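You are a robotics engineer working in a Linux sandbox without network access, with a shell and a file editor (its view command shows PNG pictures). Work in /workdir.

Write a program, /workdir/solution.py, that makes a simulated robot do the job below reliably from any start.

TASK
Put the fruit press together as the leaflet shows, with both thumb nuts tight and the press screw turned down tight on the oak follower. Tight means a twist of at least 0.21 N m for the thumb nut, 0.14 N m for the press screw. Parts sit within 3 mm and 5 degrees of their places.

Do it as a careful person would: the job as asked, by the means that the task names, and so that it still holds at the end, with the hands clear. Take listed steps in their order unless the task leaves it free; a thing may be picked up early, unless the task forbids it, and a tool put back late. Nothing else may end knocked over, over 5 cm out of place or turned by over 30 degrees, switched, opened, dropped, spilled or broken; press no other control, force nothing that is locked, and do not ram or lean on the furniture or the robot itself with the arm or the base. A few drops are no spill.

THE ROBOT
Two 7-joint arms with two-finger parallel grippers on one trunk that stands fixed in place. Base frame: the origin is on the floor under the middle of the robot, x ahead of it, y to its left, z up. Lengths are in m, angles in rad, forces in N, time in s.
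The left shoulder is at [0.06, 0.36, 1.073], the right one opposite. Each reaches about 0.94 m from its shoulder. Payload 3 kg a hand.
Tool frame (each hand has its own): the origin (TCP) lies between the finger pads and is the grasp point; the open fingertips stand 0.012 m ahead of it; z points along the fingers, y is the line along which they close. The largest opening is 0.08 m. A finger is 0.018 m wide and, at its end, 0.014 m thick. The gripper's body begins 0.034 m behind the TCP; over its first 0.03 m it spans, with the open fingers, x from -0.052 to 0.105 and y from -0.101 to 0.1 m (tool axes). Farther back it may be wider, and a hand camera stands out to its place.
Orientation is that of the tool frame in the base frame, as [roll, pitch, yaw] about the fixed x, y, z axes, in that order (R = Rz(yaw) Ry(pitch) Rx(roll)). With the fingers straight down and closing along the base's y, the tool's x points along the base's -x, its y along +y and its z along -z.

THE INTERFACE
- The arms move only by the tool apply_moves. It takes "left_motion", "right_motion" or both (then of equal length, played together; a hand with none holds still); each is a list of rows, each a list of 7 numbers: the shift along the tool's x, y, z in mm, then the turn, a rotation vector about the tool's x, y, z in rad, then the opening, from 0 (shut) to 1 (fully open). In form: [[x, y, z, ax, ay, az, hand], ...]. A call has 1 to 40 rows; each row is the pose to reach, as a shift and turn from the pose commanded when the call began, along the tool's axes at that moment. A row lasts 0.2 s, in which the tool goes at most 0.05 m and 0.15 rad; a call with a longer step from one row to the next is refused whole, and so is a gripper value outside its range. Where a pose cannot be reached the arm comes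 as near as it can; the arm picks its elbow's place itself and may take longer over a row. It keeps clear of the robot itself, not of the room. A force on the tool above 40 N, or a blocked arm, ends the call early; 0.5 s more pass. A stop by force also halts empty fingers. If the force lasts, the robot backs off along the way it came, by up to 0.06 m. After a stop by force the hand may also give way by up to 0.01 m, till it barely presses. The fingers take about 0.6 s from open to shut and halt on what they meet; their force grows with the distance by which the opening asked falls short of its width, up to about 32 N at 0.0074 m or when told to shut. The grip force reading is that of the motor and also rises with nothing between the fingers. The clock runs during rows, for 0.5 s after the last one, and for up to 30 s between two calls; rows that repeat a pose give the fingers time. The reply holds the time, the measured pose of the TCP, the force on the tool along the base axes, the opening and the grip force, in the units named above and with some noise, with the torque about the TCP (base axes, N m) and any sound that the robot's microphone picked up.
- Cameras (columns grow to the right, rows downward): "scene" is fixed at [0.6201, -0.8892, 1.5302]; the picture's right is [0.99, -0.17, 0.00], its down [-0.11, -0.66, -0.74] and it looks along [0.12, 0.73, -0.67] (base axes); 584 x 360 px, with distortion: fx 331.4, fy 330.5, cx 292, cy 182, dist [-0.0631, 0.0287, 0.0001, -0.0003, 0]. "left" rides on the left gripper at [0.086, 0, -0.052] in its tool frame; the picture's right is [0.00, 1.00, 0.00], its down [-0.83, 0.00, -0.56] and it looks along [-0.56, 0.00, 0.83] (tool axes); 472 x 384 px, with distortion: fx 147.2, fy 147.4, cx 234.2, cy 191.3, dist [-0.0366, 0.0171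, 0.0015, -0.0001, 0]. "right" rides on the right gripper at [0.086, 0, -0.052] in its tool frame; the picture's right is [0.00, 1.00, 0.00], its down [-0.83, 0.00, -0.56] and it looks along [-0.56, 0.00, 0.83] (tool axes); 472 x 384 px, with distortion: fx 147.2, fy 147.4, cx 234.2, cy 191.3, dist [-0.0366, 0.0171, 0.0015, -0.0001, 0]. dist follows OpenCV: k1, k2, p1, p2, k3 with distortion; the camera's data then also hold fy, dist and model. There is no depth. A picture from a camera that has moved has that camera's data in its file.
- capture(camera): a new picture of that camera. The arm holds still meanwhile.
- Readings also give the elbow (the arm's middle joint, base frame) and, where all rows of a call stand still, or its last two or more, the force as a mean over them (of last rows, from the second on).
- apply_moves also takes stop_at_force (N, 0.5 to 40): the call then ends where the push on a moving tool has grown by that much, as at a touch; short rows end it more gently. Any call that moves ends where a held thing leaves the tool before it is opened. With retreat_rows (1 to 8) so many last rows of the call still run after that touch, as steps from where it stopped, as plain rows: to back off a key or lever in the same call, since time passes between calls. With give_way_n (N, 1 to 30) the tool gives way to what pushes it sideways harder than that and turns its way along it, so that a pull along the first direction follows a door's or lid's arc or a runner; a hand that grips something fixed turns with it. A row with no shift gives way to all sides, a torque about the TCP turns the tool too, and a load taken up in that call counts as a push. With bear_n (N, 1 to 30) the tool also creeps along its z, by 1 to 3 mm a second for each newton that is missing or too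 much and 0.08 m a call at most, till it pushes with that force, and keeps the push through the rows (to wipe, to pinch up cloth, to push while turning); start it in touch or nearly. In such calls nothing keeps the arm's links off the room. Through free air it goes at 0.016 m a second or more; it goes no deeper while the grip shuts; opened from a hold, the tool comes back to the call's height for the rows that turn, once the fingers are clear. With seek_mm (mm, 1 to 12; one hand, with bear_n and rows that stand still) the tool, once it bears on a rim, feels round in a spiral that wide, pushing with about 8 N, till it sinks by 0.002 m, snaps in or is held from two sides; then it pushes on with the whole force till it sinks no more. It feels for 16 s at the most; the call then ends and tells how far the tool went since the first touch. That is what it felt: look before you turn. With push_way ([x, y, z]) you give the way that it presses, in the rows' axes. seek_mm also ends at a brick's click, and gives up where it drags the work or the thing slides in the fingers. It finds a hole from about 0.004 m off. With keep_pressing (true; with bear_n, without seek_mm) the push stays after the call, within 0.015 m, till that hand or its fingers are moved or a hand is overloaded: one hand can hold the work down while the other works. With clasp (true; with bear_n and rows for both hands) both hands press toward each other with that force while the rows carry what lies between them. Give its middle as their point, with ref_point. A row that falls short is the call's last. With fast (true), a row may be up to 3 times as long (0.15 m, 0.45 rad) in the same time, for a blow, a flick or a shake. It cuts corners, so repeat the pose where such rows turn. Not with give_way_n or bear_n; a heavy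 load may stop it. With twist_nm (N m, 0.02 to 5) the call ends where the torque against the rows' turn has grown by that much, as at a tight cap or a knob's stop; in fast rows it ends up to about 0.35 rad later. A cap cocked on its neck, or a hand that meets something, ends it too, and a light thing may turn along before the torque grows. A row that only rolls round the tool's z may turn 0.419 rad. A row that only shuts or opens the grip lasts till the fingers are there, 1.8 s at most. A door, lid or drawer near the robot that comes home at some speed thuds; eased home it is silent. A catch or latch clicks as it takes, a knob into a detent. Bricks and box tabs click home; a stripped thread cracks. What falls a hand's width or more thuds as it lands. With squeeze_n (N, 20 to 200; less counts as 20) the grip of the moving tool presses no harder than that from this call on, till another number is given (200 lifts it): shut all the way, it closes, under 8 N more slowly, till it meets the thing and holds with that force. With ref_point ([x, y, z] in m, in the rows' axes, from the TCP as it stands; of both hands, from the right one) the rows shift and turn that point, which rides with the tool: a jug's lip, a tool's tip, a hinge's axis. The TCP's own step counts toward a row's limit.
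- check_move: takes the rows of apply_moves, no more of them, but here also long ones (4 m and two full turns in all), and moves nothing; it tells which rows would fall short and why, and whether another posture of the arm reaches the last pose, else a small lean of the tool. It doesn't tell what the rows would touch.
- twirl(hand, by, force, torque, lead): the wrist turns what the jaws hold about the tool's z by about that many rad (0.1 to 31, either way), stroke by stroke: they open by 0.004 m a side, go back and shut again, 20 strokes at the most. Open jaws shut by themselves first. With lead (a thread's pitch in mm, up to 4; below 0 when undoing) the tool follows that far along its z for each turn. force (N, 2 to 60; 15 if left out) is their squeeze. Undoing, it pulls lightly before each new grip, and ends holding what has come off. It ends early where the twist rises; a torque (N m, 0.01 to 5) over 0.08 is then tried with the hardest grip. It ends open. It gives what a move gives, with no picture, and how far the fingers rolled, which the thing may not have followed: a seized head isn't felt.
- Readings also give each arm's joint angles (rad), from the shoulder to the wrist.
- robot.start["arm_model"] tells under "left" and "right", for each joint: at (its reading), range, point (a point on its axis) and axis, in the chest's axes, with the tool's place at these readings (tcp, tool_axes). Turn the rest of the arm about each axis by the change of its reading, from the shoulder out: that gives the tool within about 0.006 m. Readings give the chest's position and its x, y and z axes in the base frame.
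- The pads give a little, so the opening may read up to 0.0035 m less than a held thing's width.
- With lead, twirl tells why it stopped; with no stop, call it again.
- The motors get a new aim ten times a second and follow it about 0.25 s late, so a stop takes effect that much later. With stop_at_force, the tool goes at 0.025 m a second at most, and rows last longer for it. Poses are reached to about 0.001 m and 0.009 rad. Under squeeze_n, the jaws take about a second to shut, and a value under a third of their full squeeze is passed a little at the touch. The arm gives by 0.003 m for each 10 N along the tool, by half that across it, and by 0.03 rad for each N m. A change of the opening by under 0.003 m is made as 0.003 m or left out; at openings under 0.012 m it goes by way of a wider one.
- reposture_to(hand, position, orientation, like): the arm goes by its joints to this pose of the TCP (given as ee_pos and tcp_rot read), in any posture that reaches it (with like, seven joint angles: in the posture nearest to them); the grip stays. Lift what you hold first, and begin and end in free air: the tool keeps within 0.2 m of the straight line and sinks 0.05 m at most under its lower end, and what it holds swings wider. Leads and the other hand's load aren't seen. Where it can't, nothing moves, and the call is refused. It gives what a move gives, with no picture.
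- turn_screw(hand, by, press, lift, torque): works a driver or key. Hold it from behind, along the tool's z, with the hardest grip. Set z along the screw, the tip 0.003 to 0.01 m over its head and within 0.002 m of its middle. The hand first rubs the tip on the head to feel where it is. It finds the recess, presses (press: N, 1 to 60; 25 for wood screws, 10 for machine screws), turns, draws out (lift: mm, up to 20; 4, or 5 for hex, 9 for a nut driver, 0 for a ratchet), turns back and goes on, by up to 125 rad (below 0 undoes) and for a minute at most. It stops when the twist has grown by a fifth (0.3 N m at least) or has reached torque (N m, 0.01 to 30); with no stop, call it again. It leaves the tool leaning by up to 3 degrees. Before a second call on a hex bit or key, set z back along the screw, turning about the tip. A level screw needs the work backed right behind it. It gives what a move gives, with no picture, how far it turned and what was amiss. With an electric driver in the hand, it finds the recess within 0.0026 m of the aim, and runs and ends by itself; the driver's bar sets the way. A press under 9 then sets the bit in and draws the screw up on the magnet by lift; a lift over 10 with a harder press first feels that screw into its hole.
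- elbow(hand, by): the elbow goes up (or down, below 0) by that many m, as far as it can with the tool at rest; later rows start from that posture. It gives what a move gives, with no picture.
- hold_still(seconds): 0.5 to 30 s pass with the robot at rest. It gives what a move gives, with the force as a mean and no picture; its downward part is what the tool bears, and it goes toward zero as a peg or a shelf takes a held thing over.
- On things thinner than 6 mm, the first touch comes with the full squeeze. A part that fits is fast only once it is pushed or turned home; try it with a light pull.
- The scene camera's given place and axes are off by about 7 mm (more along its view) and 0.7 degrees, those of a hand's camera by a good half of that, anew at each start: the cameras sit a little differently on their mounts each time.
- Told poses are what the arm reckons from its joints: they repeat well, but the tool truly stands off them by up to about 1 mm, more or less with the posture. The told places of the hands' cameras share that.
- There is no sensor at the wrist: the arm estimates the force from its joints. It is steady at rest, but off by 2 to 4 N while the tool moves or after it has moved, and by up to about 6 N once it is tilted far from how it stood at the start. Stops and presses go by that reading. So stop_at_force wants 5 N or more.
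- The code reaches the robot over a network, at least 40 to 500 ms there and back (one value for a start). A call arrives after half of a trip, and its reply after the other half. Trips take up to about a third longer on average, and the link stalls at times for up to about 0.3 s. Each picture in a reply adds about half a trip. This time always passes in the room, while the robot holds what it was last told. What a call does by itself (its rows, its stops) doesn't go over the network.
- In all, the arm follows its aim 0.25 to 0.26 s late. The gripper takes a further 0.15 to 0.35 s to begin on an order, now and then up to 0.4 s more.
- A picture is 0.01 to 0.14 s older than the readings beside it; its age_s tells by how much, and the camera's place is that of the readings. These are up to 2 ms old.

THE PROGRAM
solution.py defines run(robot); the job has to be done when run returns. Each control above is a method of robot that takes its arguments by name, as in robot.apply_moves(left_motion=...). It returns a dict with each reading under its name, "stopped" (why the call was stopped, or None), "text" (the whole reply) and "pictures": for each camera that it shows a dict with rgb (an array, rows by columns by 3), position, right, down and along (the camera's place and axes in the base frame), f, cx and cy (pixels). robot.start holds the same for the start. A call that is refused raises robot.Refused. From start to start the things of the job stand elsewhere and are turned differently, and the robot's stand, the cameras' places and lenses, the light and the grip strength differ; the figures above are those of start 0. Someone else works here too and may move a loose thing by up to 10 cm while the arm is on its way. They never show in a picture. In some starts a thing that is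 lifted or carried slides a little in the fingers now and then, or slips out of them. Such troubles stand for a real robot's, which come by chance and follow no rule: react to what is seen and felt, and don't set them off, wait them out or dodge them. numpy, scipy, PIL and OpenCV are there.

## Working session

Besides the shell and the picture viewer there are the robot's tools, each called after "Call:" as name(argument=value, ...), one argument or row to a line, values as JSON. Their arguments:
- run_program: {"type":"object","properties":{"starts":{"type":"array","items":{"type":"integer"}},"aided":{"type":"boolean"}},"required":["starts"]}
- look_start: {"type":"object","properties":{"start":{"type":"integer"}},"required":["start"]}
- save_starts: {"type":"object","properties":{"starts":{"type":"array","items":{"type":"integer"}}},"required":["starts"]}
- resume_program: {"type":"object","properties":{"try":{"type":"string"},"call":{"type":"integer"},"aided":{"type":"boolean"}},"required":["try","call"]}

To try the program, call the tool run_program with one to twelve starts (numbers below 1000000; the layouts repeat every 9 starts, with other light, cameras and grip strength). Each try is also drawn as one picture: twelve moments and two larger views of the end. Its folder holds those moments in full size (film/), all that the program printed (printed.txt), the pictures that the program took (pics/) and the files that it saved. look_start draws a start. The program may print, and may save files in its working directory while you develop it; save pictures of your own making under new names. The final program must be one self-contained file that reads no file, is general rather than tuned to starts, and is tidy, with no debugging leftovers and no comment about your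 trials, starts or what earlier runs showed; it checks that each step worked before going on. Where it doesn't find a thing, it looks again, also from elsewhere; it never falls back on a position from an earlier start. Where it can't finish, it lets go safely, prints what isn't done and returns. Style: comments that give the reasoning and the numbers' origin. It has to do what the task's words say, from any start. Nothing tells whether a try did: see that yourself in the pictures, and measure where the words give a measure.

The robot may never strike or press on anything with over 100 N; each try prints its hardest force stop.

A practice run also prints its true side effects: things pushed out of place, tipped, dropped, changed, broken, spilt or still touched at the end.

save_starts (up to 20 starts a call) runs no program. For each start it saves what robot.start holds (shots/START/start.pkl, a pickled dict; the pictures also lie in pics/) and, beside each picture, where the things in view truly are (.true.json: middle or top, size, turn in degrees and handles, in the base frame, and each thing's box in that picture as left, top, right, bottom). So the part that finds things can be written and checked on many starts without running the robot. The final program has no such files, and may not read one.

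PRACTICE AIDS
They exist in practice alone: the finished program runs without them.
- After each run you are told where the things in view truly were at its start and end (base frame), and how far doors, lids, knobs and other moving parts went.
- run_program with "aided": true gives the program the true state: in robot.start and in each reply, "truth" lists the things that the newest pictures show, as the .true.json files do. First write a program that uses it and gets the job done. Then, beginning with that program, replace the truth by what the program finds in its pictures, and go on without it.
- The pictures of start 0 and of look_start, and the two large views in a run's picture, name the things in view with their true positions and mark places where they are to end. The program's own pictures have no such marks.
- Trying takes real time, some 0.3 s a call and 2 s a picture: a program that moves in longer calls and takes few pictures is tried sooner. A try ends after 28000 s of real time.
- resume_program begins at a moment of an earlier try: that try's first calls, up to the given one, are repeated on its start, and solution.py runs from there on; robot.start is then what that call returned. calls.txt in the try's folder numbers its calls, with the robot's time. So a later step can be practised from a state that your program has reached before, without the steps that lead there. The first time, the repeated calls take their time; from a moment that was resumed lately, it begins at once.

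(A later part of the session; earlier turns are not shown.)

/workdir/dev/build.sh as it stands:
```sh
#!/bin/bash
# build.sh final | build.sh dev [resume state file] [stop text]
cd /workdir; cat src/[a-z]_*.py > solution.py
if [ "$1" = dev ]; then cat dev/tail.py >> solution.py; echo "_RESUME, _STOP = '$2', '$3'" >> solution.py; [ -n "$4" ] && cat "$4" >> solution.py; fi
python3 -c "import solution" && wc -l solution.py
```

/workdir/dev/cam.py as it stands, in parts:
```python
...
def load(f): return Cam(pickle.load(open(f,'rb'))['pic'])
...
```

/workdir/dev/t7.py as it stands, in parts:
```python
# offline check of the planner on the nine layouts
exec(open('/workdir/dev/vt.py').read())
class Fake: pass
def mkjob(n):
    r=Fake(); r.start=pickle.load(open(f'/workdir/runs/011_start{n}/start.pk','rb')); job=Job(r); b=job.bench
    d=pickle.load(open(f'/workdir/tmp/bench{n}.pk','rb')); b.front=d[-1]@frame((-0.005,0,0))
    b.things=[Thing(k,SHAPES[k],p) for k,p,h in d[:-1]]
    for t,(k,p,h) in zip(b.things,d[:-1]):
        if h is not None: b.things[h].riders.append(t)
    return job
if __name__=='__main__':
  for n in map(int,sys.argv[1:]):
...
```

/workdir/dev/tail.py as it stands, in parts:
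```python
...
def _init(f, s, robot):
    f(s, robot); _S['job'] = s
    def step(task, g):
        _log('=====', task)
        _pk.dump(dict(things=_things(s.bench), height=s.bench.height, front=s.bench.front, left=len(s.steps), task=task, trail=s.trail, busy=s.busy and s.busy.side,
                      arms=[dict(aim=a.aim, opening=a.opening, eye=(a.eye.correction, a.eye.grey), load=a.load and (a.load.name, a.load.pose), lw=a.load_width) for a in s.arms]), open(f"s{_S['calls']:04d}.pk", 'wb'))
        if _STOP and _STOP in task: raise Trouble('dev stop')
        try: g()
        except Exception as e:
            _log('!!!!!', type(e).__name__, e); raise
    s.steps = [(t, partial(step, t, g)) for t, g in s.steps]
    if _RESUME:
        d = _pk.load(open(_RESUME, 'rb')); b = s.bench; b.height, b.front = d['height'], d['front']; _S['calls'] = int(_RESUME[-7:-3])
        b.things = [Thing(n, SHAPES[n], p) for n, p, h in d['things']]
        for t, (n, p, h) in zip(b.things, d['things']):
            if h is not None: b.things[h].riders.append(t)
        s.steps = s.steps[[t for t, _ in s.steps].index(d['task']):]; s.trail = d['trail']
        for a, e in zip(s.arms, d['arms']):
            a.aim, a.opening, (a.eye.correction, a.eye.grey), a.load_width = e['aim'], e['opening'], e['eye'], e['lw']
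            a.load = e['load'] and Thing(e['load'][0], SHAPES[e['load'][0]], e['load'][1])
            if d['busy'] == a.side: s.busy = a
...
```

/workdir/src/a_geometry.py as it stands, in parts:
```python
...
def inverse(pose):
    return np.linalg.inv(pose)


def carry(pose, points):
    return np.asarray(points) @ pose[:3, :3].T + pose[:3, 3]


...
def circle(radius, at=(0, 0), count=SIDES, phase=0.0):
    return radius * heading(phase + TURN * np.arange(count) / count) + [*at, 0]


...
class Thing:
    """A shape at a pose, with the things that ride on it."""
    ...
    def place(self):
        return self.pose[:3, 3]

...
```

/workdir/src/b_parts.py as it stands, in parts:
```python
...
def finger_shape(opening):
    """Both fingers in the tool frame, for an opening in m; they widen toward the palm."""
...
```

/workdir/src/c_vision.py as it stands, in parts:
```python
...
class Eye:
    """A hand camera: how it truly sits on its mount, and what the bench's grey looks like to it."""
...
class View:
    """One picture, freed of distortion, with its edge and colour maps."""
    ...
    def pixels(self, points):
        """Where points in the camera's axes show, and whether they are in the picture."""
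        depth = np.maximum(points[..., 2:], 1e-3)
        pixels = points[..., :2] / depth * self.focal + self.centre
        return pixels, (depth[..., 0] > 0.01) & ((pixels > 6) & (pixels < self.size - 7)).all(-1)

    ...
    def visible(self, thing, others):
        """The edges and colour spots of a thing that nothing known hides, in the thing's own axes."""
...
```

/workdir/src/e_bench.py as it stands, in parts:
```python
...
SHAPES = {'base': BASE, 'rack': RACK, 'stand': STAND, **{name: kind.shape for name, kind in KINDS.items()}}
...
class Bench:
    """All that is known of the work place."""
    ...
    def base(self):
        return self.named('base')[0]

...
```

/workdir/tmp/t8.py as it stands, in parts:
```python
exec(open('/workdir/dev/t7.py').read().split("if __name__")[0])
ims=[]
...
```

```bash
cd /workdir; python3 - <<'E'
import re
s=open('dev/t7.py').read()
s=s.replace("    return job\nif","    b.ends=b.base.place[1]+np.array([-.6,.6])\n    return job\nif")
open('dev/t7.py','w').write(s)
s=open('dev/tail.py').read()
s=s.replace("front=s.bench.front, left","front=s.bench.front, ends=s.bench.ends, left").replace("b.height, b.front = d['height'], d['front']","b.height, b.front, b.ends = d['height'], d['front'], d['ends']")
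open('dev/tail.py','w').write(s)
E
(timeout 500 python3 dev/t7.py 1 > tmp/o1.txt 2>&1 &) ; timeout 500 python3 dev/t7.py 3; sleep 20; cat tmp/o1.txt; cat dev/vt.py; cat dev/show.py
```

```text
3 pull [-0.17   0.025  0.   ] [ 0.657 -0.105  0.74 ] depth 0.095 [np.float64(0.757), np.float64(0.65)]
travel [ 0.898  0.296  0.797 -3.217  0.349 -0.026]
   drain disc l y-3.1>-3.2 l-0.53 r26,10 1s
   stave l y-1.7>-1.4 l0.00 r25,30 2s | l y-1.7>-0.8 l0.00 r25,25 2s | l y-1.7>-0.5 l0.00 r25,18 2s | l y-1.7>-0.2 l0.45 r23,9 2s | l y-1.7>0.0 l0.45 r23,9 2s | l y-1.7>0.6 l0.00 r25,25 1s | r y1.4>0.9 l-0.30 r23,13 0s | r y1.4>0.3 l0.00 r25,18 0s | r y1.4>2.0 l0.00 r25,25 0s | r y1.4>1.5 l0.00 r25,25 0s | r y1.4>1.2 l0.00 r25,25 0s
   hoop l y-1.3>-1.4 l0.30 r19,30 1s
   follower r y0.3>0.9 l0.22 r21,30 1s
   sleeve l y-0.0>-0.9 l0.38 r17,13 2s | l y-0.3>-1.4 l0.00 r27,10 1s
   crossbar r y-0.1>1.5 l0.00 r22,30 0s
   thumb nut r y0.5>1.5 l0.00 r23,30 0s | r y0.5>0.9 l0.00 r23,30 0s
   press screw l y-0.8>-1.1 l0.00 r28,30 0s
1 pull [-0.11  -0.016  0.   ] [0.662 0.109 0.74 ] depth 0.1 [np.float64(0.653), np.float64(0.763)]
   drain disc l y-0.3>-0.9 l0.00 r30,30 0s
   stave l y-1.0>-0.9 l-0.30 r17,13 3s | l y-1.0>-0.3 l0.00 r25,18 2s | l y-1.0>-2.0 l0.00 r25,25 2s | l y-1.0>-1.5 l0.00 r25,25 2s | l y-1.0>-1.2 l0.00 r25,25 1s | l y-1.0>-0.6 l0.00 r25,25 1s | r y1.8>-0.0 l0.45 r13,9 1s | r y1.8>3.4 l-0.45 r13,9 0s | r y1.8>0.5 l0.00 r25,18 0s | r y1.8>0.8 l0.00 r25,25 0s | r y1.8>1.4 l0.00 r25,25 0s
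   hoop l y-0.3>-1.2 l0.00 r30,30 0s
   follower r y0.3>1.2 l0.60 r21,23 1s
   sleeve l y0.0>-1.2 l0.00 r16,10 2s | l y-0.2>-0.9 l0.00 r27,10 1s
travel [ 0.745 -0.255  0.81   0.145  0.     0.   ]
   crossbar r y0.1>1.7 l0.07 r19,21 2s
   thumb nut r y3.1>3.0 l-0.67 r29,30 1s | r y0.8>1.4 l0.00 r30,30 0s
   press screw l y-0.8>-0.9 l0.00 r28,30 0s
import sys,pickle,glob,os,time
src=''.join(open(f).read() for f in sorted(glob.glob('/workdir/src/[a-z]_*.py')))
exec(compile(src,'all','exec'))
np.set_printoptions(suppress=True,linewidth=200,precision=4)
CAMMOUNT=np.eye(4); CAMMOUNT[:3,:3]=Rotation.from_matrix(np.c_[[0,1,0],[-0.83,0,-0.56],[-0.56,0,0.83]]).as_matrix(); CAMMOUNT[:3,3]=[0.086,0,-0.052]
_H={}
def H(o):
    if o not in _H: _H[o]=finger_shape(o)
    return _H[o]
def caleye(c):
    e=Eye(); e.correction=frame(c[:3],turn=-np.array(c[3:])); return e
def loadv(f,eye,o=0.08):
    d=pickle.load(open(f,'rb')); T=np.eye(4); T[:3,3],T[:3,:3]=d['tcp']
    return View(d['pic'],eye,Thing('hand',H(o),T))
def overlay(items,out='/workdir/tmp/a.png',cell=(600,450),cols=3,maxsc=6):
    ims=[]
    for it in items:
        v,things,others=it[:3]; label=it[3] if len(it)>3 else ''
        pts=[]
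        for t in things:
            e,s=v.visible(t,others); M=inverse(v.pose)@t.pose
            pts.append((v.pixels(carry(M,e[:,:3]))[0],v.pixels(carry(M,s[:,:3]))[0]))
        allp=np.vstack([p[0] for p in pts]+[np.zeros((0,2))])
        if len(allp)==0: allp=np.array([[0,0],[472,300]])
        lo,hi=allp.min(0)-8,allp.max(0)+8; sc=min(maxsc,*(np.array(cell)/(hi-lo))); c=(lo+hi)/2
        A=np.array([[sc,0,cell[0]/2-sc*c[0]],[0,sc,cell[1]/2-sc*c[1]]])
        im=cv2.warpAffine(v.image[:,:,::-1].astype(np.uint8),A,cell,flags=cv2.INTER_CUBIC)
        for e,s in pts:
            for u in e@A[:,:2].T+A[:,2]: cv2.circle(im,tuple((u*8).astype(int)),8,(0,255,0),-1,cv2.LINE_AA,3)
            for u in s@A[:,:2].T+A[:,2]: cv2.circle(im,tuple((u*8).astype(int)),10,(255,255,0),-1,cv2.LINE_AA,3)
        cv2.putText(im,label,(5,15),0,0.5,(0,255,255),1); ims.append(im)
    while len(ims)%cols: ims.append(ims[0]*0)
    cv2.imwrite(out,np.vstack([np.hstack(ims[i:i+cols]) for i in range(0,len(ims),cols)]))
def yawof(T): return bearing(T[:3,0])
import sys,pickle,cv2,numpy as np
# show.py out scale cols files...
out,sc,cols=sys.argv[1],float(sys.argv[2]),int(sys.argv[3])
ims=[]
for f in sys.argv[4:]:
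    crop=None
    if ':' in f: f,c=f.split(':'); crop=[int(x) for x in c.split(',')]
    im=pickle.load(open(f,'rb'))['pic']['rgb'][:,:,::-1].copy() if f.endswith('pkl') else cv2.imread(f)
    if crop: im=im[crop[1]:crop[3],crop[0]:crop[2]]
    im=cv2.resize(im,None,fx=sc,fy=sc,interpolation=cv2.INTER_CUBIC)
    cv2.putText(im,f.split('/')[-1],(5,15),0,0.5,(0,255,0),1)
    ims.append(im)
h=max(i.shape[0] for i in ims);w=max(i.shape[1] for i in ims)
ims=[cv2.copyMakeBorder(i,0,h-i.shape[0],0,w-i.shape[1],0) for i in ims]
while len(ims)%cols: ims.append(np.zeros_like(ims[0]))
cv2.imwrite(out,np.vstack([np.hstack(ims[i:i+cols]) for i in range(0,len(ims),cols)]))
```

```bash
cd /workdir; dev/build.sh dev '' 'stave 3 of'
```

```text
1543 solution.py
```

Call:
run_program(
  starts=[0,3,5],
)

```text
start 0: the program ran to its end; ended at 473 s after 244 calls; force stops 0; side effects: none; picture: runs/019_start0/film.png
truly, at the start (base frame, m): press base middle [0.753, -0.043, 0.843], turned -81.0 degrees; pierced drain disc middle [0.91, 0.425, 0.748], turned -96.0 degrees; basket stave middle [0.627, 0.289, 0.8], turned -99.0 degrees; basket stave middle [0.616, 0.228, 0.8], turned -99.0 degrees; basket stave middle [0.678, 0.281, 0.8], turned -99.0 degrees; basket stave middle [0.668, 0.22, 0.8], turned -99.0 degrees; basket stave middle [0.729, 0.272, 0.8], turned -99.0 degrees; basket stave middle [0.719, 0.211, 0.8], turned -99.0 degrees; basket stave middle [0.631, -0.271, 0.8], turned -84.0 degrees; basket stave middle [0.638, -0.333, 0.8], turned -84.0 degrees; basket stave middle [0.683, -0.266, 0.8], turned -84.0 degrees; basket stave middle [0.689, -0.327, 0.8], turned -84.0 degrees; basket stave middle [0.734, -0.26, 0.8], turned -84.0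 degrees; black hoop middle [0.88, 0.216, 0.75], turned -91.0 degrees; oak follower middle [0.87, -0.297, 0.799], turned -83.0 degrees; red crossbar middle [0.838, -0.424, 0.753], turned 0.0 degrees
truly, at the end (base frame, m): press base middle [0.653, -0.032, 0.843], turned -75.0 degrees; pierced drain disc middle [0.667, -0.029, 0.778], turned -81.0 degrees; basket stave middle [0.73, -0.048, 0.822], turned -108.0 degrees; basket stave middle [0.616, 0.228, 0.8], turned -99.0 degrees; basket stave middle [0.611, -0.062, 0.822], turned -59.0 degrees; basket stave middle [0.668, 0.22, 0.8], turned -99.0 degrees; basket stave middle [0.729, 0.273, 0.8], turned -99.0 degrees; basket stave middle [0.719, 0.211, 0.8], turned -99.0 degrees; basket stave middle [0.631, -0.271, 0.8], turned -84.0 degrees; basket stave middle [0.638, -0.333, 0.8], turned -84.0 degrees; basket stave middle [0.683, -0.266, 0.8], turned -84.0 degrees; basket stave middle [0.689, -0.327, 0.8], turned -84.0 degrees; basket stave middle [0.734, -0.26, 0.8], turned -84.0 degrees; black hoop middle [0.88, 0.216, 0.75], turned -91.0 degrees; oak follower middle [0.87, -0.297, 0.799], turned -83.0 degrees; red crossbar middle [0.838, -0.424, 0.753], turned 0.0 degrees
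put in drain disc 1 of 1: the drain disc is no longer where it was
put in drain disc 1 of 1: the drain disc is no longer where it was
put in drain disc 1 of 1: the drain disc is no longer where it was
put in drain disc 1 of 1: the drain disc is no longer where it was
put in drain disc 1 of 1: the drain disc is no longer where it was
put in drain disc 1 of 1: the drain disc is no longer where it was
put in drain disc 1 of 1: the drain disc is no longer where it was
put in stave 1 of 11: the stave is no longer where it was
Stopped: dev stop. Not done: put in stave 3 of 11; put in stave 4 of 11; put in stave 5 of 11; put in stave 6 of 11; put in stave 7 of 11; put in stave 8 of 11; put in stave 9 of 11; put in stave 10 of 11; put in stave 11 of 11; put in hoop 1 of 1; put in follower 1 of 1; put in sleeve 1 of 2; put in sleeve 2 of 2; put in crossbar 1 of 1; put in thumb nut 1 of 2; put in thumb nut 2 of 2; tighten thumb nut 1 of 2; tighten thumb nut 2 of 2; put in press screw 1 of 1; tighten press screw 1 of 1
calls 244 sim 472.5 real 516

start 3: the program ran to its end; ended at 231 s after 86 calls; force stops 0; side effects: none; picture: runs/019_start3/film.png
truly, at the start (base frame, m): press base middle [0.814, -0.13, 0.843], turned -95.0 degrees; pierced drain disc middle [0.942, 0.291, 0.748], turned -99.0 degrees; basket stave middle [0.664, 0.158, 0.8], turned -97.0 degrees; basket stave middle [0.657, 0.096, 0.8], turned -97.0 degrees; basket stave middle [0.715, 0.152, 0.8], turned -97.0 degrees; basket stave middle [0.708, 0.09, 0.8], turned -97.0 degrees; basket stave middle [0.767, 0.146, 0.8], turned -97.0 degrees; basket stave middle [0.76, 0.084, 0.8], turned -97.0 degrees; basket stave middle [0.62, -0.374, 0.8], turned -100.0 degrees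; basket stave middle [0.609, -0.435, 0.8], turned -100.0 degrees; basket stave middle [0.671, -0.383, 0.8], turned -100.0 degrees; basket stave middle [0.66, -0.444, 0.8], turned -100.0 degrees; basket stave middle [0.722, -0.393, 0.8], turned -100.0 degrees; black hoop middle [0.897, 0.11, 0.75], turned -97.0 degrees; oak follower middle [0.867, -0.418, 0.799], turned -96.0 degrees; red crossbar middle [0.698, -0.532, 0.753], turned -7.0 degrees
truly, at the end (base frame, m): press base middle [0.643, -0.106, 0.843], turned -93.0 degrees; pierced drain disc middle [0.92, 0.323, 0.748], turned -99.0 degrees; basket stave middle [0.664, 0.158, 0.8], turned -97.0 degrees; basket stave middle [0.657, 0.096, 0.8], turned -97.0 degrees; basket stave middle [0.715, 0.152, 0.8], turned -97.0 degrees; basket stave middle [0.708, 0.09, 0.8], turned -97.0 degrees; basket stave middle [0.767, 0.146, 0.8], turned -97.0 degrees; basket stave middle [0.76, 0.084, 0.8], turned -97.0 degrees; basket stave middle [0.62, -0.374, 0.8], turned -100.0 degrees; basket stave middle [0.609, -0.435, 0.8], turned -100.0 degrees; basket stave middle [0.671, -0.383, 0.8], turned -100.0 degrees; basket stave middle [0.66, -0.444, 0.8], turned -100.0 degrees; basket stave middle [0.722, -0.393, 0.8], turned -100.0 degrees; black hoop middle [0.897, 0.11, 0.75], turned -97.0 degrees; oak follower middle [0.867, -0.418, 0.799], turned -96.0 degrees; red crossbar middle [0.698, -0.532, 0.753], turned -7.0 degrees
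put in drain disc 1 of 1: the drain disc had to be brought nearer first
put in drain disc 1 of 1: the drain disc is no longer where it was
put in drain disc 1 of 1: the drain disc is no longer where it was
put in drain disc 1 of 1: the drain disc is no longer where it was
put in drain disc 1 of 1: the drain disc is no longer where it was
put in drain disc 1 of 1: the drain disc is no longer where it was
put in drain disc 1 of 1: the drain disc is no longer where it was
put in drain disc 1 of 1: the drain disc is no longer where it was
Stopped: eight attempts have failed. Not done: put in drain disc 1 of 1; put in stave 1 of 11; put in stave 2 of 11; put in stave 3 of 11; put in stave 4 of 11; put in stave 5 of 11; put in stave 6 of 11; put in stave 7 of 11; put in stave 8 of 11; put in stave 9 of 11; put in stave 10 of 11; put in stave 11 of 11; put in hoop 1 of 1; put in follower 1 of 1; put in sleeve 1 of 2; put in sleeve 2 of 2; put in crossbar 1 of 1; put in thumb nut 1 of 2; put in thumb nut 2 of 2; tighten thumb nut 1 of 2; tighten thumb nut 2 of 2; put in press screw 1 of 1; tighten press screw 1 of 1
calls 86 sim 231.5 real 228

start 5: the program ran to its end; ended at 409 s after 252 calls; force stops 0; side effects: press stave0 is still touched; picture: runs/019_start5/film.png
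truly, at the start (base frame, m): press base middle [0.779, -0.075, 0.843], turned -103.0 degrees; pierced drain disc middle [0.908, 0.369, 0.748], turned -105.0 degrees; basket stave middle [0.633, 0.208, 0.8], turned -83.0 degrees; basket stave middle [0.64, 0.146, 0.8], turned -83.0 degrees; basket stave middle [0.684, 0.214, 0.8], turned -83.0 degrees; basket stave middle [0.692, 0.152, 0.8], turned -83.0 degrees; basket stave middle [0.736, 0.22, 0.8], turned -83.0 degrees; basket stave middle [0.743, 0.158, 0.8], turned -83.0 degrees; basket stave middle [0.635, -0.312, 0.8], turned -96.0 degrees; basket stave middle [0.628, -0.374, 0.8], turned -96.0 degrees; basket stave middle [0.687, -0.318, 0.8], turned -96.0 degrees; basket stave middle [0.68, -0.38, 0.8], turned -96.0 degrees; basket stave middle [0.738, -0.324, 0.8], turned -96.0 degrees; black hoop middle [0.883, 0.201, 0.75], turned -88.0 degrees; oak follower middle [0.914, -0.334, 0.799], turned -92.0 degrees; red crossbar middle [0.798, -0.454, 0.753], turned -3.0 degrees
truly, at the end (base frame, m): press base middle [0.668, -0.066, 0.843], turned -107.0 degrees; pierced drain disc middle [0.681, -0.07, 0.778], turned -62.0 degrees; basket stave middle [0.629, -0.107, 0.848], turned -58.0 degrees; basket stave middle [0.64, 0.147, 0.8], turned -83.0 degrees; basket stave middle [0.799, 0.073, 0.792], turned -91.0 degrees; basket stave middle [0.691, 0.152, 0.8], turned -84.0 degrees; basket stave middle [0.616, -0.069, 0.822], turned -91.0 degrees; basket stave middle [0.743, 0.158, 0.8], turned -84.0 degrees; basket stave middle [0.635, -0.312, 0.8], turned -96.0 degrees; basket stave middle [0.628, -0.374, 0.8], turned -96.0 degrees; basket stave middle [0.687, -0.318, 0.8], turned -96.0 degrees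; basket stave middle [0.68, -0.38, 0.8], turned -96.0 degrees; basket stave middle [0.738, -0.324, 0.8], turned -96.0 degrees; black hoop middle [0.883, 0.201, 0.75], turned -88.0 degrees; oak follower middle [0.914, -0.334, 0.799], turned -92.0 degrees; red crossbar middle [0.798, -0.454, 0.753], turned -3.0 degrees
put in stave 1 of 11: the stave is no longer where it was
put in stave 1 of 11: the stave is no longer where it was
put in stave 2 of 11: the stave does not go in
put in stave 2 of 11: the stave slipped out of the fingers
put in stave 2 of 11: the stave does not go in
Stopped: there is no room to put the stave down. Not done: put in stave 2 of 11; put in stave 3 of 11; put in stave 4 of 11; put in stave 5 of 11; put in stave 6 of 11; put in stave 7 of 11; put in stave 8 of 11; put in stave 9 of 11; put in stave 10 of 11; put in stave 11 of 11; put in hoop 1 of 1; put in follower 1 of 1; put in sleeve 1 of 2; put in sleeve 2 of 2; put in crossbar 1 of 1; put in thumb nut 1 of 2; put in thumb nut 2 of 2; tighten thumb nut 1 of 2; tighten thumb nut 2 of 2; put in press screw 1 of 1; tighten press screw 1 of 1
calls 252 sim 409.1 real 504
```

```bash
cd /workdir; ls runs/019_start0 | head -20; cut -c1-170 runs/019_start0/log.txt | head -90
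```

```text
calls.txt
film
film.png
log.txt
pics
printed.txt
s0000.pk
s0036.pk
s0040.pk
s0046.pk
s0052.pk
s0058.pk
s0064.pk
s0070.pk
s0076.pk
s0092.pk
s0094.pk
s0167.pk
s0242.pk
solution.py
[0 0] ===== find the parts and draw the base within reach of both hands
[1 3]    apply l 13  [0.6201, 0.3599, 1.0494] [-0.9, 1.6, 1.3] 0.0799 0.0  
[2 3] look l drift [ 0.1 -0.1 -0.6 -0.6 -0.  -0.6]
[3 6]    apply r 7  [0.6198, -0.3607, 1.0501] [-0.4, 0.7, -1.1] 0.0799 0.0  
[4 6] look r drift [-0.2 -0.7  0.1  0.6 -0.   0.6]
[4 6] search base [ 0.7624 -0.0453  0.74  ] 0.13 up [0. 0. 1.] score 0.38
[5 12]    apply r 7  [0.4993, -0.5, 1.0507] [0.9, -0.4, -0.4] 0.0799 0.0  
[6 15]    apply l 13  [0.7373, -0.0303, 0.9943] [0.3, 1.9, 0.7] 0.0799 0.1  
[7 15] look l drift [ 0.9  0.1 -0.7 -0.2 -1.1 -0.8]
[8 19]    apply l 12  [0.703, -0.0098, 0.9946] [-0.1, 1.1, 0.0] 0.0799 0.0  
[9 19] look l drift [ 1.3  0.6 -0.4  1.6 -0.8  4.6]
[10 22]    apply l 14  [0.7113, -0.015, 0.9946] [-0.5, 1.5, -0.1] 0.0799 0.0  
[11 22] look l drift [ 0.9  0.4 -0.4 -3.4 -0.5 -3. ]
[12 26]    apply l 13  [0.6765, 0.0049, 0.9949] [0.1, 0.0, -0.6] 0.0799 0.1  
[13 26] look l drift [ 0.8  0.3 -0.1  2.5 -1.   0.3]
[14 31]    apply l 11  [0.7605, 0.3398, 0.9994] [-1.3, 1.0, 1.4] 0.0799 0.0  
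[15 31] look l drift [ 0.5  0.8 -0.4 -0.4  2.   1.6]
[16 34]    apply l 10  [0.5003, 0.5, 1.0502] [-0.1, 0.9, 0.2] 0.0799 0.1  
[17 38]    apply r 16  [0.7399, -0.0532, 0.9944] [2.3, -1.0, -0.9] 0.0799 0.0  
[18 38] look r drift [ 0.1  0.2 -0.4 -1.9 -1.5  1.1]
[19 41]    apply r 12  [0.7036, -0.0701, 0.9951] [1.7, -0.4, 0.5] 0.0799 0.1  
[20 41] look r drift [ 0.3 -0.3  0.3 -0.6 -3.3  2.5]
[21 45]    apply r 14  [0.7124, -0.0655, 0.9944] [0.3, 0.3, 0.2] 0.0799 0.0  
[22 45] look r drift [-0.   0.2 -0.4 -0.6 -0.3 -5.2]
[23 48]    apply r 13  [0.6758, -0.0822, 0.9948] [-0.8, 0.6, -0.2] 0.0799 0.0  
[24 48] look r drift [-0.2 -0.  -0.   0.3  1.6  1.3]
[25 53]    apply r 11  [0.7599, -0.4207, 1.0003] [1.7, 0.7, 0.1] 0.0799 0.1  
[26 53] look r drift [-0.1  0.   0.   1.6 -0.   1.6]
[27 58]    apply r 17  [0.7367, -0.0406, 0.817] [2.0, -0.4, 0.4] 0.0 25.2  
[28 61]    apply r 15 F [0.7373, -0.0413, 0.7828] [0.9, 0.0, 1.1] 0.0 25.0 stopped in row 13 (right hand): the force on the tool change 
[29 62]    apply r 2  [0.7371, -0.0415, 0.7874] [1.4, -0.4, -0.7] 0.0 24.8  
[29 62] search rack [ 0.6861 -0.2965  0.7408] 0.11 up [0. 0. 1.] score 0.50
[29 62] search rack [0.6736 0.2504 0.7408] -0.16 up [0. 0. 1.] score 0.46
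[29 62] search stand [0.7329 0.3917 0.7408] 0.15 up [0. 0. 1.] score 0.42
[29 62] search hoop [0.8805 0.2166 0.7408] 0.00 up [0. 0. 1.] score 0.56
[29 62] search drain disc [0.9112 0.4258 0.7408] 0.00 up [0. 0. 1.] score 0.69
[29 62] search follower [ 0.8712 -0.296   0.7408] 0.00 up [0. 0. 1.] score 0.56
[29 62] search crossbar [ 0.8386 -0.424   0.7408] -0.01 up [0. 0. 1.] score 0.61
[29 62] search thumb nut [ 0.7103 -0.4968  0.7408] 0.00 up [0. 0. 1.] score 0.66
[29 62] search thumb nut [ 0.8148 -0.5113  0.7408] 0.00 up [0. 0. 1.] score 0.61
[30 83]    apply r 2  [0.7317, -0.0357, 0.7874] [1.4, -0.4, -0.8] 0.0 25.0  
[31 92]    apply r 40  [0.6715, -0.0315, 0.7875] [25.6, -7.1, -5.0] 0.0 24.7  
[32 98]    apply r 28  [0.6228, -0.024, 0.7879] [28.3, -7.4, -4.2] 0.0 24.6  
[33 100]    apply r 4  [0.6408, -0.0223, 0.7868] [1.8, -0.9, -0.9] 0.0 25.1  
[34 101]    apply r 4  [0.6411, -0.0217, 0.8877] [1.0, -0.2, 0.1] 0.0 25.2  
[35 103]    apply r 1  [0.6411, -0.0216, 0.8876] [1.0, -0.1, 0.1] 0.0799 0.0  
[36 103] look r drift [-0.2  0.3 -0.2 -2.2 -1.7 -1.9]
[36 103] settle base [-0.5 -2.   0. ] [  0.   0. 103.] 0.71
[36 103] search base [ 0.6668 -0.0278  0.7408] 0.25 up [0. 0. 1.] score 0.71
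[36 103] ===== put in drain disc 1 of 1
[36 103] take drain disc left [ 0.909  0.426  0.76  -3.142  0.45  -0.   ]
[37 110]    apply r 19  [0.4998, -0.5003, 1.0506] [0.8, -0.3, -1.4] 0.0799 0.0  
[38 114]    apply l 20  [0.8142, 0.4419, 0.9278] [-0.1, 1.9, 1.3] 0.0399 0.1  
[39 117]    apply l 10  [0.9092, 0.4263, 0.7953] [0.0, 0.3, 1.5] 0.0399 0.1  
[40 117] look l drift [0.6 0.5 0.5 0.4 2.  1.6]
[40 117] settle drain disc [0. 0. 0.] [0. 0. 0.] 0.00
[40 117] !!!!! Mishap the drain disc is no longer where it was
[40 117] ===== put in drain disc 1 of 1
[41 123]    apply l 24  [0.8583, 0.4223, 0.9689] [0.1, 1.5, 0.2] 0.0799 0.1  
[42 125]    apply l 7  [0.8437, 0.4215, 0.9915] [-0.1, 2.8, -0.1] 0.0799 0.0  
[43 125] look l drift [ 0.2 -0.6  0.7 -2.7  0.1  5.6]
[43 125] search drain disc [0.9108 0.4249 0.7408] 0.00 up [0. 0. 1.] score 0.73
[43 125] take drain disc left [ 0.908  0.425  0.76  -3.142  0.45  -0.   ]
[44 130]    apply l 20  [0.8929, 0.4248, 0.9147] [0.3, 1.0, 1.4] 0.0399 0.0  
[45 133]    apply l 10  [0.9083, 0.4249, 0.7949] [0.7, 0.1, -0.5] 0.0399 0.0  
[46 133] look l drift [0.1 0.  0.1 0.8 2.  3.7]
[46 133] settle drain disc [0. 0. 0.] [0. 0. 0.] 0.00
[46 133] !!!!! Mishap the drain disc is no longer where it was
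[46 133] ===== put in drain disc 1 of 1
[47 139]    apply l 24  [0.8582, 0.4222, 0.9678] [1.3, 1.7, -0.2] 0.0799 0.1  
[48 141]    apply l 7  [0.8442, 0.4215, 0.9907] [1.2, 0.9, 0.7] 0.0799 0.0  
[49 141] look l drift [ 0.6  0.2 -0.1  0.3  4.   4.6]
[49 141] search drain disc [0.911  0.4251 0.7408] 0.00 up [0. 0. 1.] score 0.74
[49 141] take drain disc left [ 0.908  0.425  0.76  -3.142  0.45  -0.   ]
[50 147]    apply l 20  [0.8932, 0.4236, 0.9148] [0.1, 0.7, 3.0] 0.0399 0.0  
[51 149]    apply l 10  [0.9088, 0.4249, 0.7947] [0.7, 1.1, 0.5] 0.0399 0.1  
[52 149] look l drift [ 0.4 -0.2 -0.1 -0.7  2.   4.9]
[52 149] settle drain disc [0. 0. 0.] [0. 0. 0.] 0.00
[52 149] !!!!! Mishap the drain disc is no longer where it was
[52 149] ===== put in drain disc 1 of 1
[53 155]    apply l 24  [0.8584, 0.4217, 0.9686] [-0.1, 1.5, 0.9] 0.0799 0.1  
[54 157]    apply l 7  [0.844, 0.4214, 0.9911] [-0.6, 1.1, 0.4] 0.0799 0.0  
[55 157] look l drift [ 0.4 -0.1  0.3  2.1  5.   3.6]
[55 157] search drain disc [0.9109 0.4249 0.7408] 0.00 up [0. 0. 1.] score 0.78
[55 157] take drain disc left [ 0.908  0.425  0.76  -3.142  0.45  -0.   ]
[56 163]    apply l 20  [0.8935, 0.4238, 0.9143] [-0.3, 0.7, 0.1] 0.0399 0.0  
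[57 165]    apply l 10  [0.9084, 0.4254, 0.7954] [-0.8, 1.4, 1.7] 0.0399 0.0  
[58 165] look l drift [ 0.1  0.5  0.6 -0.7  2.   4.9]
[58 165] settle drain disc [0. 0. 0.] [0. 0. 0.] 0.00
[58 165] !!!!! Mishap the drain disc is no longer where it was
```

```bash
cd /workdir; cat >> dev/vt.py <<'E'
def loadp(run,n):
    """a picture saved by the dev wrapper: view, bench, held thing"""
    f=glob.glob(f'/workdir/runs/{run}*/v{n:04d}.pk')[0]; d=pickle.load(open(f,'rb')); pic=dict(d['pic']); pic['rgb']=cv2.imdecode(pic['rgb'],1)
    eye=Eye(); eye.correction,eye.grey=d['eye']; v=View(pic,eye,Thing('fingers',finger_shape(d['width']),d['tool'])); v.side=d['side']
    b=Bench(); b.height,b.front=d['height'],d['front']; b.things=[Thing(k,SHAPES[k],p) for k,p,h in d['things']]
    for t,(k,p,h) in zip(b.things,d['things']):
        if h is not None: b.things[h].riders.append(t)
    held=d['load'] and Thing(d['load'][0],SHAPES[d['load'][0]],d['tool']@d['load'][1])
    return v,b,held
E
cat > dev/v.py <<'E'
# v.py [-o] [-s scale] [-c cols] run n n n ... : pictures of a dev run; -o overlays what was known
exec(open('/workdir/dev/vt.py').read())
import argparse
p=argparse.ArgumentParser(); p.add_argument('-o',action='store_true'); p.add_argument('-s',type=float,default=1.6); p.add_argument('-c',type=int,default=2); p.add_argument('-z',default=''); p.add_argument('a',nargs='+'); a=p.parse_args()
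ims=[]; run=None
for x in a.a:
    if '_' in x: run=x; continue
    v,b,held=loadp(run,int(x)); im=v.image[:,:,::-1].astype(np.uint8); x0=y0=0
    if a.z: x0,y0,x1,y1=map(int,a.z.split(',')); im=im[y0:y1,x0:x1]
    im=cv2.resize(im,None,fx=a.s,fy=a.s,interpolation=cv2.INTER_CUBIC)
    if a.o:
        al=b.things+([held] if held else [])
        for t in al:
            e,s=v.visible(t,al); M=inverse(v.pose)@t.pose
            for u in (v.pixels(carry(M,e[:,:3]))[0]-(x0,y0)+0.5)*a.s-0.5: cv2.circle(im,tuple((u*8).astype(int)),7,(0,255,0) if t is not held else (255,255,0),-1,cv2.LINE_AA,3)
    cv2.putText(im,f'{run} {x}',(5,15),0,0.5,(0,255,255),1); ims.append(im)
cols=min(a.c,len(ims))
while len(ims)%cols: ims.append(ims[0]*0)
h=min(i.shape[0] for i in ims); ims=[i[:h] for i in ims]
cv2.imwrite('/workdir/tmp/a.png',np.vstack([np.hstack(ims[i:i+cols]) for i in range(0,len(ims),cols)]))
E
python3 dev/v.py -o 019_start0 40 43; cut -c1-150 runs/019_start0/log.txt | sed -n '/^\[76 /,$p' | grep -v "  apply" | head -120
```

```text
[76 214] look l drift [ 0.2  0.3 -0.1  2.4 -0.   2.5]
[76 214] settle drain disc [0. 0. 0.] [0. 0. 0.] 0.00
[76 214] !!!!! Mishap the drain disc is no longer where it was
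[76 214] ===== put in drain disc 1 of 1
[79 221] look l drift [ 0.5 -0.5 -0.3  3.4  4.   5.6]
[79 221] search drain disc [0.9115 0.425  0.7408] 0.00 up [0. 0. 1.] score 0.74
[79 221] take drain disc left [ 0.909  0.425  0.76  -3.142  0.45  -0.   ]
[82 230] look l drift [ 0.6  0.2  0.3 -0.7  2.   4.9]
[82 230] settle drain disc [-2.  0.  0.] [0. 0. 0.] 0.37
[85 234] lower drain disc [-0.   -0.    0.03] [ 0.664 -0.028  0.79  -2.887  0.435  0.113]
[87 240] look l drift [ 0.7  0.4 -0.9 -1.2 -0.7  2.7]
[87 240] settle base [ 0.7 -0.6  0. ] [ 0.  0. -0.] 0.41
[87 240] inhand drain disc [ 0.9  0.3 -0.7] [ 1. -4.  0.]
[89 245] felt drain disc True [-0.4 -0.3  0.2] [-0. -4.  2.]
[92 248] look l drift [ 0.6  0.9 -0.5  0.5  3.   3.9]
[92 248] inspect drain disc [-0.4 -0.7 -0.1] [-0.  1.  0.]
[92 248] ===== put in stave 1 of 11
[92 248] take stave left [ 0.627  0.289  0.845 -1.73   0.     0.   ]
[94 255] look l drift [ 0.4  0.5  0.8 -1.1  0.6  0.9]
[94 255] settle stave [0. 0. 0.] [ 0.  0. -0.] 0.00
[94 255] !!!!! Mishap the stave is no longer where it was
[94 255] ===== put in stave 1 of 11
[96 260] look l drift [ 0.3 -0.6  0.9 -2.7  2.3  1.1]
[96 260] settle rack [-0.5 -0.2  0. ] [ 0.  0. -2.] 0.46
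[96 260] search rack [0.673  0.2504 0.7408] -0.16 up [0. 0. 1.] score 0.46
[96 260] take stave left [ 0.627  0.289  0.845 -1.731  0.     0.   ]
[98 267] look l drift [ 0.8 -0.1  0.9  1.5  0.2  4. ]
[98 267] settle stave [-0.5  1.5  0. ] [0. 0. 7.] 0.44
[101 271] lower stave [ 0.0554 -0.0356  0.03  ] [ 0.73  -0.049  0.867 -1.887  0.     0.   ]
[103 276] look l drift [-0.1 -0.6 -0.5 -1.6  1.5  2.7]
[103 276] settle base [-0.3  0.1  0. ] [ 0.  0. 12.] 0.44
[103 276] inhand stave [-0.1 -1.6  0.3] [-12.  -1.   0.]
[105 283] felt stave False [ 0.2  0.5 25.3] [ 0. -0. -5.]
[106 283] look l drift [ 0.1 -0.3  0.3 -6.9  1.8  2.9]
[106 283] settle base [ 0.1 -0.2  0. ] [ 0.  0. -0.] 0.46
[106 283] inhand stave [ 0.  -2.9 -5.1] [31.  0. -0.]
[108 286] felt stave True [ 0.5  1.3 13.7] [ 5. -2.  5.]
[110 287] look l drift [ 0.1  0.2 -0.5 -2.3  5.2  7.2]
[110 287] settle base [-0.5  0.5  0. ] [0. 0. 0.] 0.42
[110 287] inhand stave [-0.1 -0.   0.3] [3. 1. 0.]
[112 291] felt stave True [ 0.3  0.7 14.1] [ 1. -3.  4.]
[114 292] look l drift [-0.   0.5  0.   4.4  0.5  6.3]
[114 292] settle base [ 0.3 -0.4  0. ] [ 0.  0. -0.] 0.43
[114 292] inhand stave [-0.   0.3 -0. ] [ 1.  0. -0.]
[116 296] felt stave True [ 2.   0.4 14. ] [-0. -2. -4.]
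[118 297] look l drift [ 0.5  0.1 -0.2  0.1  4.5  4.5]
[118 297] settle base [-0.1  0.2  0. ] [ 0.  0. -0.] 0.44
[118 297] inhand stave [-0.1  0.3 -0. ] [2. 1. 0.]
[120 301] felt stave True [ 0.4  1.2 14. ] [ 1. -4. -4.]
[122 302] look l drift [ 0.4  0.7  0.4 -4.3 -0.6  6.4]
[122 302] settle base [ 0.1 -0.3  0. ] [ 0.  0. -0.] 0.44
[122 302] inhand stave [-0.  -0.3  0.1] [-3.  0. -0.]
[124 306] felt stave True [ 0.2  0.2 14. ] [-2. -3.  5.]
[126 308] look l drift [ 0.5  0.4 -0.1  0.5  2.1  3.4]
[126 308] settle base [-0.   0.1  0. ] [0. 0. 0.] 0.44
[126 308] inhand stave [-0.1  0.   0.2] [2. 1. 0.]
[128 312] felt stave True [-0.7 -0.1 14.3] [-0. -3. -4.]
[130 313] look l drift [ 0.3  0.7 -0.5 -3.8  4.6  2.3]
[130 313] settle base [0.  0.2 0. ] [ 0.  0. -0.] 0.42
[130 313] inhand stave [-0.2  0.2  0.1] [1. 1. 0.]
[132 317] felt stave True [ 0.4 -1.  14.5] [ 0. -2.  5.]
[134 318] look l drift [ 0.4  0.3 -0.1  1.   6.6  2.3]
[134 318] settle base [ 0.1 -0.1  0. ] [ 0.  0. -0.] 0.44
[134 318] inhand stave [-0.1  0.2  0. ] [ 1.  1. -0.]
[136 322] felt stave True [ 0.1 -0.7 14.4] [ 0.  6. -0.]
[138 323] look l drift [ 0.4 -0.1 -0.1  0.8  2.9  3.9]
[138 323] settle base [-0.4  0.3  0. ] [0. 0. 0.] 0.46
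[138 323] inhand stave [-0.1  0.1  0. ] [-0.  0. -0.]
[140 327] felt stave True [ 1.6  0.9 14.4] [ 1. -2. -3.]
[142 328] look l drift [-0.1 -0.   0.1 -2.4  6.5  4. ]
[142 328] settle base [ 0.5 -0.3  0. ] [ 0.  0. -0.] 0.43
[142 328] inhand stave [ 0.2 -0.1  0. ] [-1. -1. -0.]
[144 332] felt stave True [ 0.3  1.9 14.4] [-1.  7. -3.]
[146 333] look l drift [ 0.2  0.  -0.4 -4.9 -0.4  5.1]
[146 333] settle base [-0.8  0.1  0. ] [0. 0. 0.] 0.42
[146 333] inhand stave [ 0.1 -0.5  0.2] [-4. -0. -0.]
[148 337] felt stave True [-0.1  1.7 14.4] [-4. -3.  6.]
[150 338] look l drift [ 0.1  0.3 -0.4  0.7  1.1  1. ]
[150 338] settle base [ 0.4 -0.3  0. ] [  0.   0. -12.] 0.58
[150 338] inhand stave [0.3 0.1 0.1] [ 0. -1. -0.]
[152 342] felt stave True [-1.1  1.5 14.3] [ 6. -4. -0.]
[154 343] look l drift [ 0.   0.5 -0.2  0.6  6.3  5.2]
[154 343] settle base [0.2 0.1 0. ] [ 0.  0. -0.] 0.45
[154 343] inhand stave [-0.1 -0.1  0.1] [-2.  0. -0.]
[156 347] felt stave True [-1.6  0.  14.5] [ 4.  5. -0.]
[158 348] look l drift [ 0.2 -0.5 -0.6  0.4 -0.   2.2]
[158 348] settle base [-0.2  0.   0. ] [0. 0. 0.] 0.44
[158 348] inhand stave [-0.1  0.4 -0.1] [1. 0. 0.]
[160 352] felt stave True [-1.2  0.3 14.3] [ 7. -2.  0.]
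[162 353] look l drift [ 0.2 -0.3 -0.1  0.5  4.2  6.3]
[162 353] settle base [0.4 0.1 0. ] [ 0.  0. -0.] 0.45
[162 353] inhand stave [-0.1  0.5  0.1] [4. 1. 0.]
[164 358] felt stave False [-0.5 -2.8 -2.5] [-9. -3.  0.]
[167 361] look l drift [0.1 0.5 0.1 0.6 4.6 3.8]
[167 361] inspect stave [-0.7  1.8 -0.3] [ 2. -1. -5.]
[167 361] ===== put in stave 2 of 11
[167 361] take stave left [ 0.678  0.281  0.845 -1.731  0.     0.   ]
[169 367] look l drift [0.  0.1 1.2 1.5 4.2 3.4]
[169 367] settle stave [-0.4  1.4  0. ] [0. 0. 8.] 0.33
[172 372] lower stave [-0.0631 -0.0185  0.03  ] [ 0.611 -0.062  0.867 -1.03   0.     0.   ]
[174 377] look l drift [ 0.2 -0.4 -0.4 -1.9  3.1  1.8]
[174 377] settle base [-0.3 -0.3  0. ] [ 0.  0. -0.] 0.41
[174 377] inhand stave [ 0.1 -5.3 -4.1] [15. -0. -0.]
[176 383] felt stave False [-0.1  0.7 24.2] [ 8.  1. -2.]
[177 383] look l drift [ 0.2 -0.5 -0.7 -3.8 -1.9  8.1]
[177 383] settle base [-0.1  1.2  0. ] [ 0.  0. -0.] 0.49
[177 383] inhand stave [-0.1  0.3 -0. ] [1. 0. 0.]
[179 387] felt stave True [ 0.4 -0.2 14.4] [-3.  0.  7.]
[181 388] look l drift [-0.1 -0.1 -0.5  3.6 -0.2  5.4]
[181 388] settle base [-0.5 -0.7  0. ] [0. 0. 0.] 0.41
[181 388] inhand stave [-0.4  0.3  0. ] [3. 2. 0.]
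[183 392] felt stave True [-0.1  0.6 14.2] [-1.  1. -1.]
[185 394] look l drift [-0.5  0.6  0.2  2.3 -0.9  4.3]
[185 394] settle base [0.4 0.3 0. ] [ 0.  0. -0.] 0.44
[185 394] inhand stave [ 0.   0.3 -0. ] [ 1. -0. -0.]
[187 398] felt stave True [ 1.  -1.3 14.2] [ 0.  1. -1.]
[189 398] look l drift [-0.1  0.3  0.2  1.  -1.8  4.2]
[189 398] settle base [-0.2  0.1  0. ] [0. 0. 0.] 0.43
[189 398] inhand stave [-0.2  0.5  0.1] [5. 1. 0.]
[191 402] felt stave True [ 1.2  0.2 14.5] [-0. -3. -1.]
```

View /workdir/tmp/a.png

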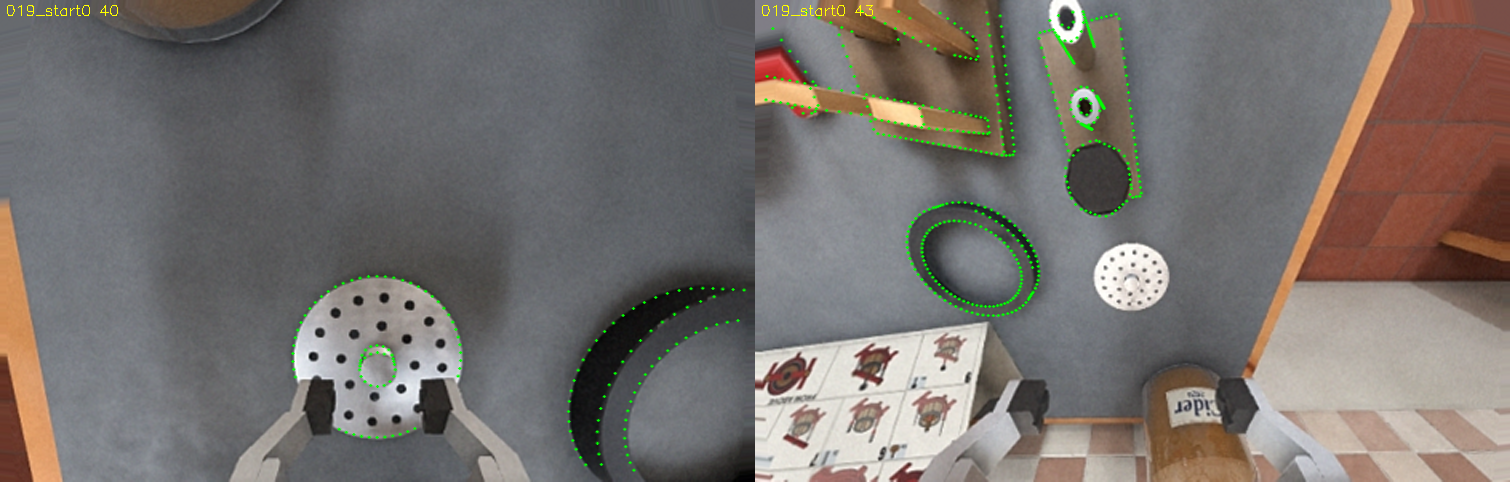

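```bash
cd /workdir; python3 dev/v.py -o -s 4.5 -z 155,100,315,300 019_start0 103 106; cp tmp/a.png tmp/b.png; python3 dev/v.py -s 4.5 -z 155,100,315,300 019_start0 103 106
```

```text
(no output)
```

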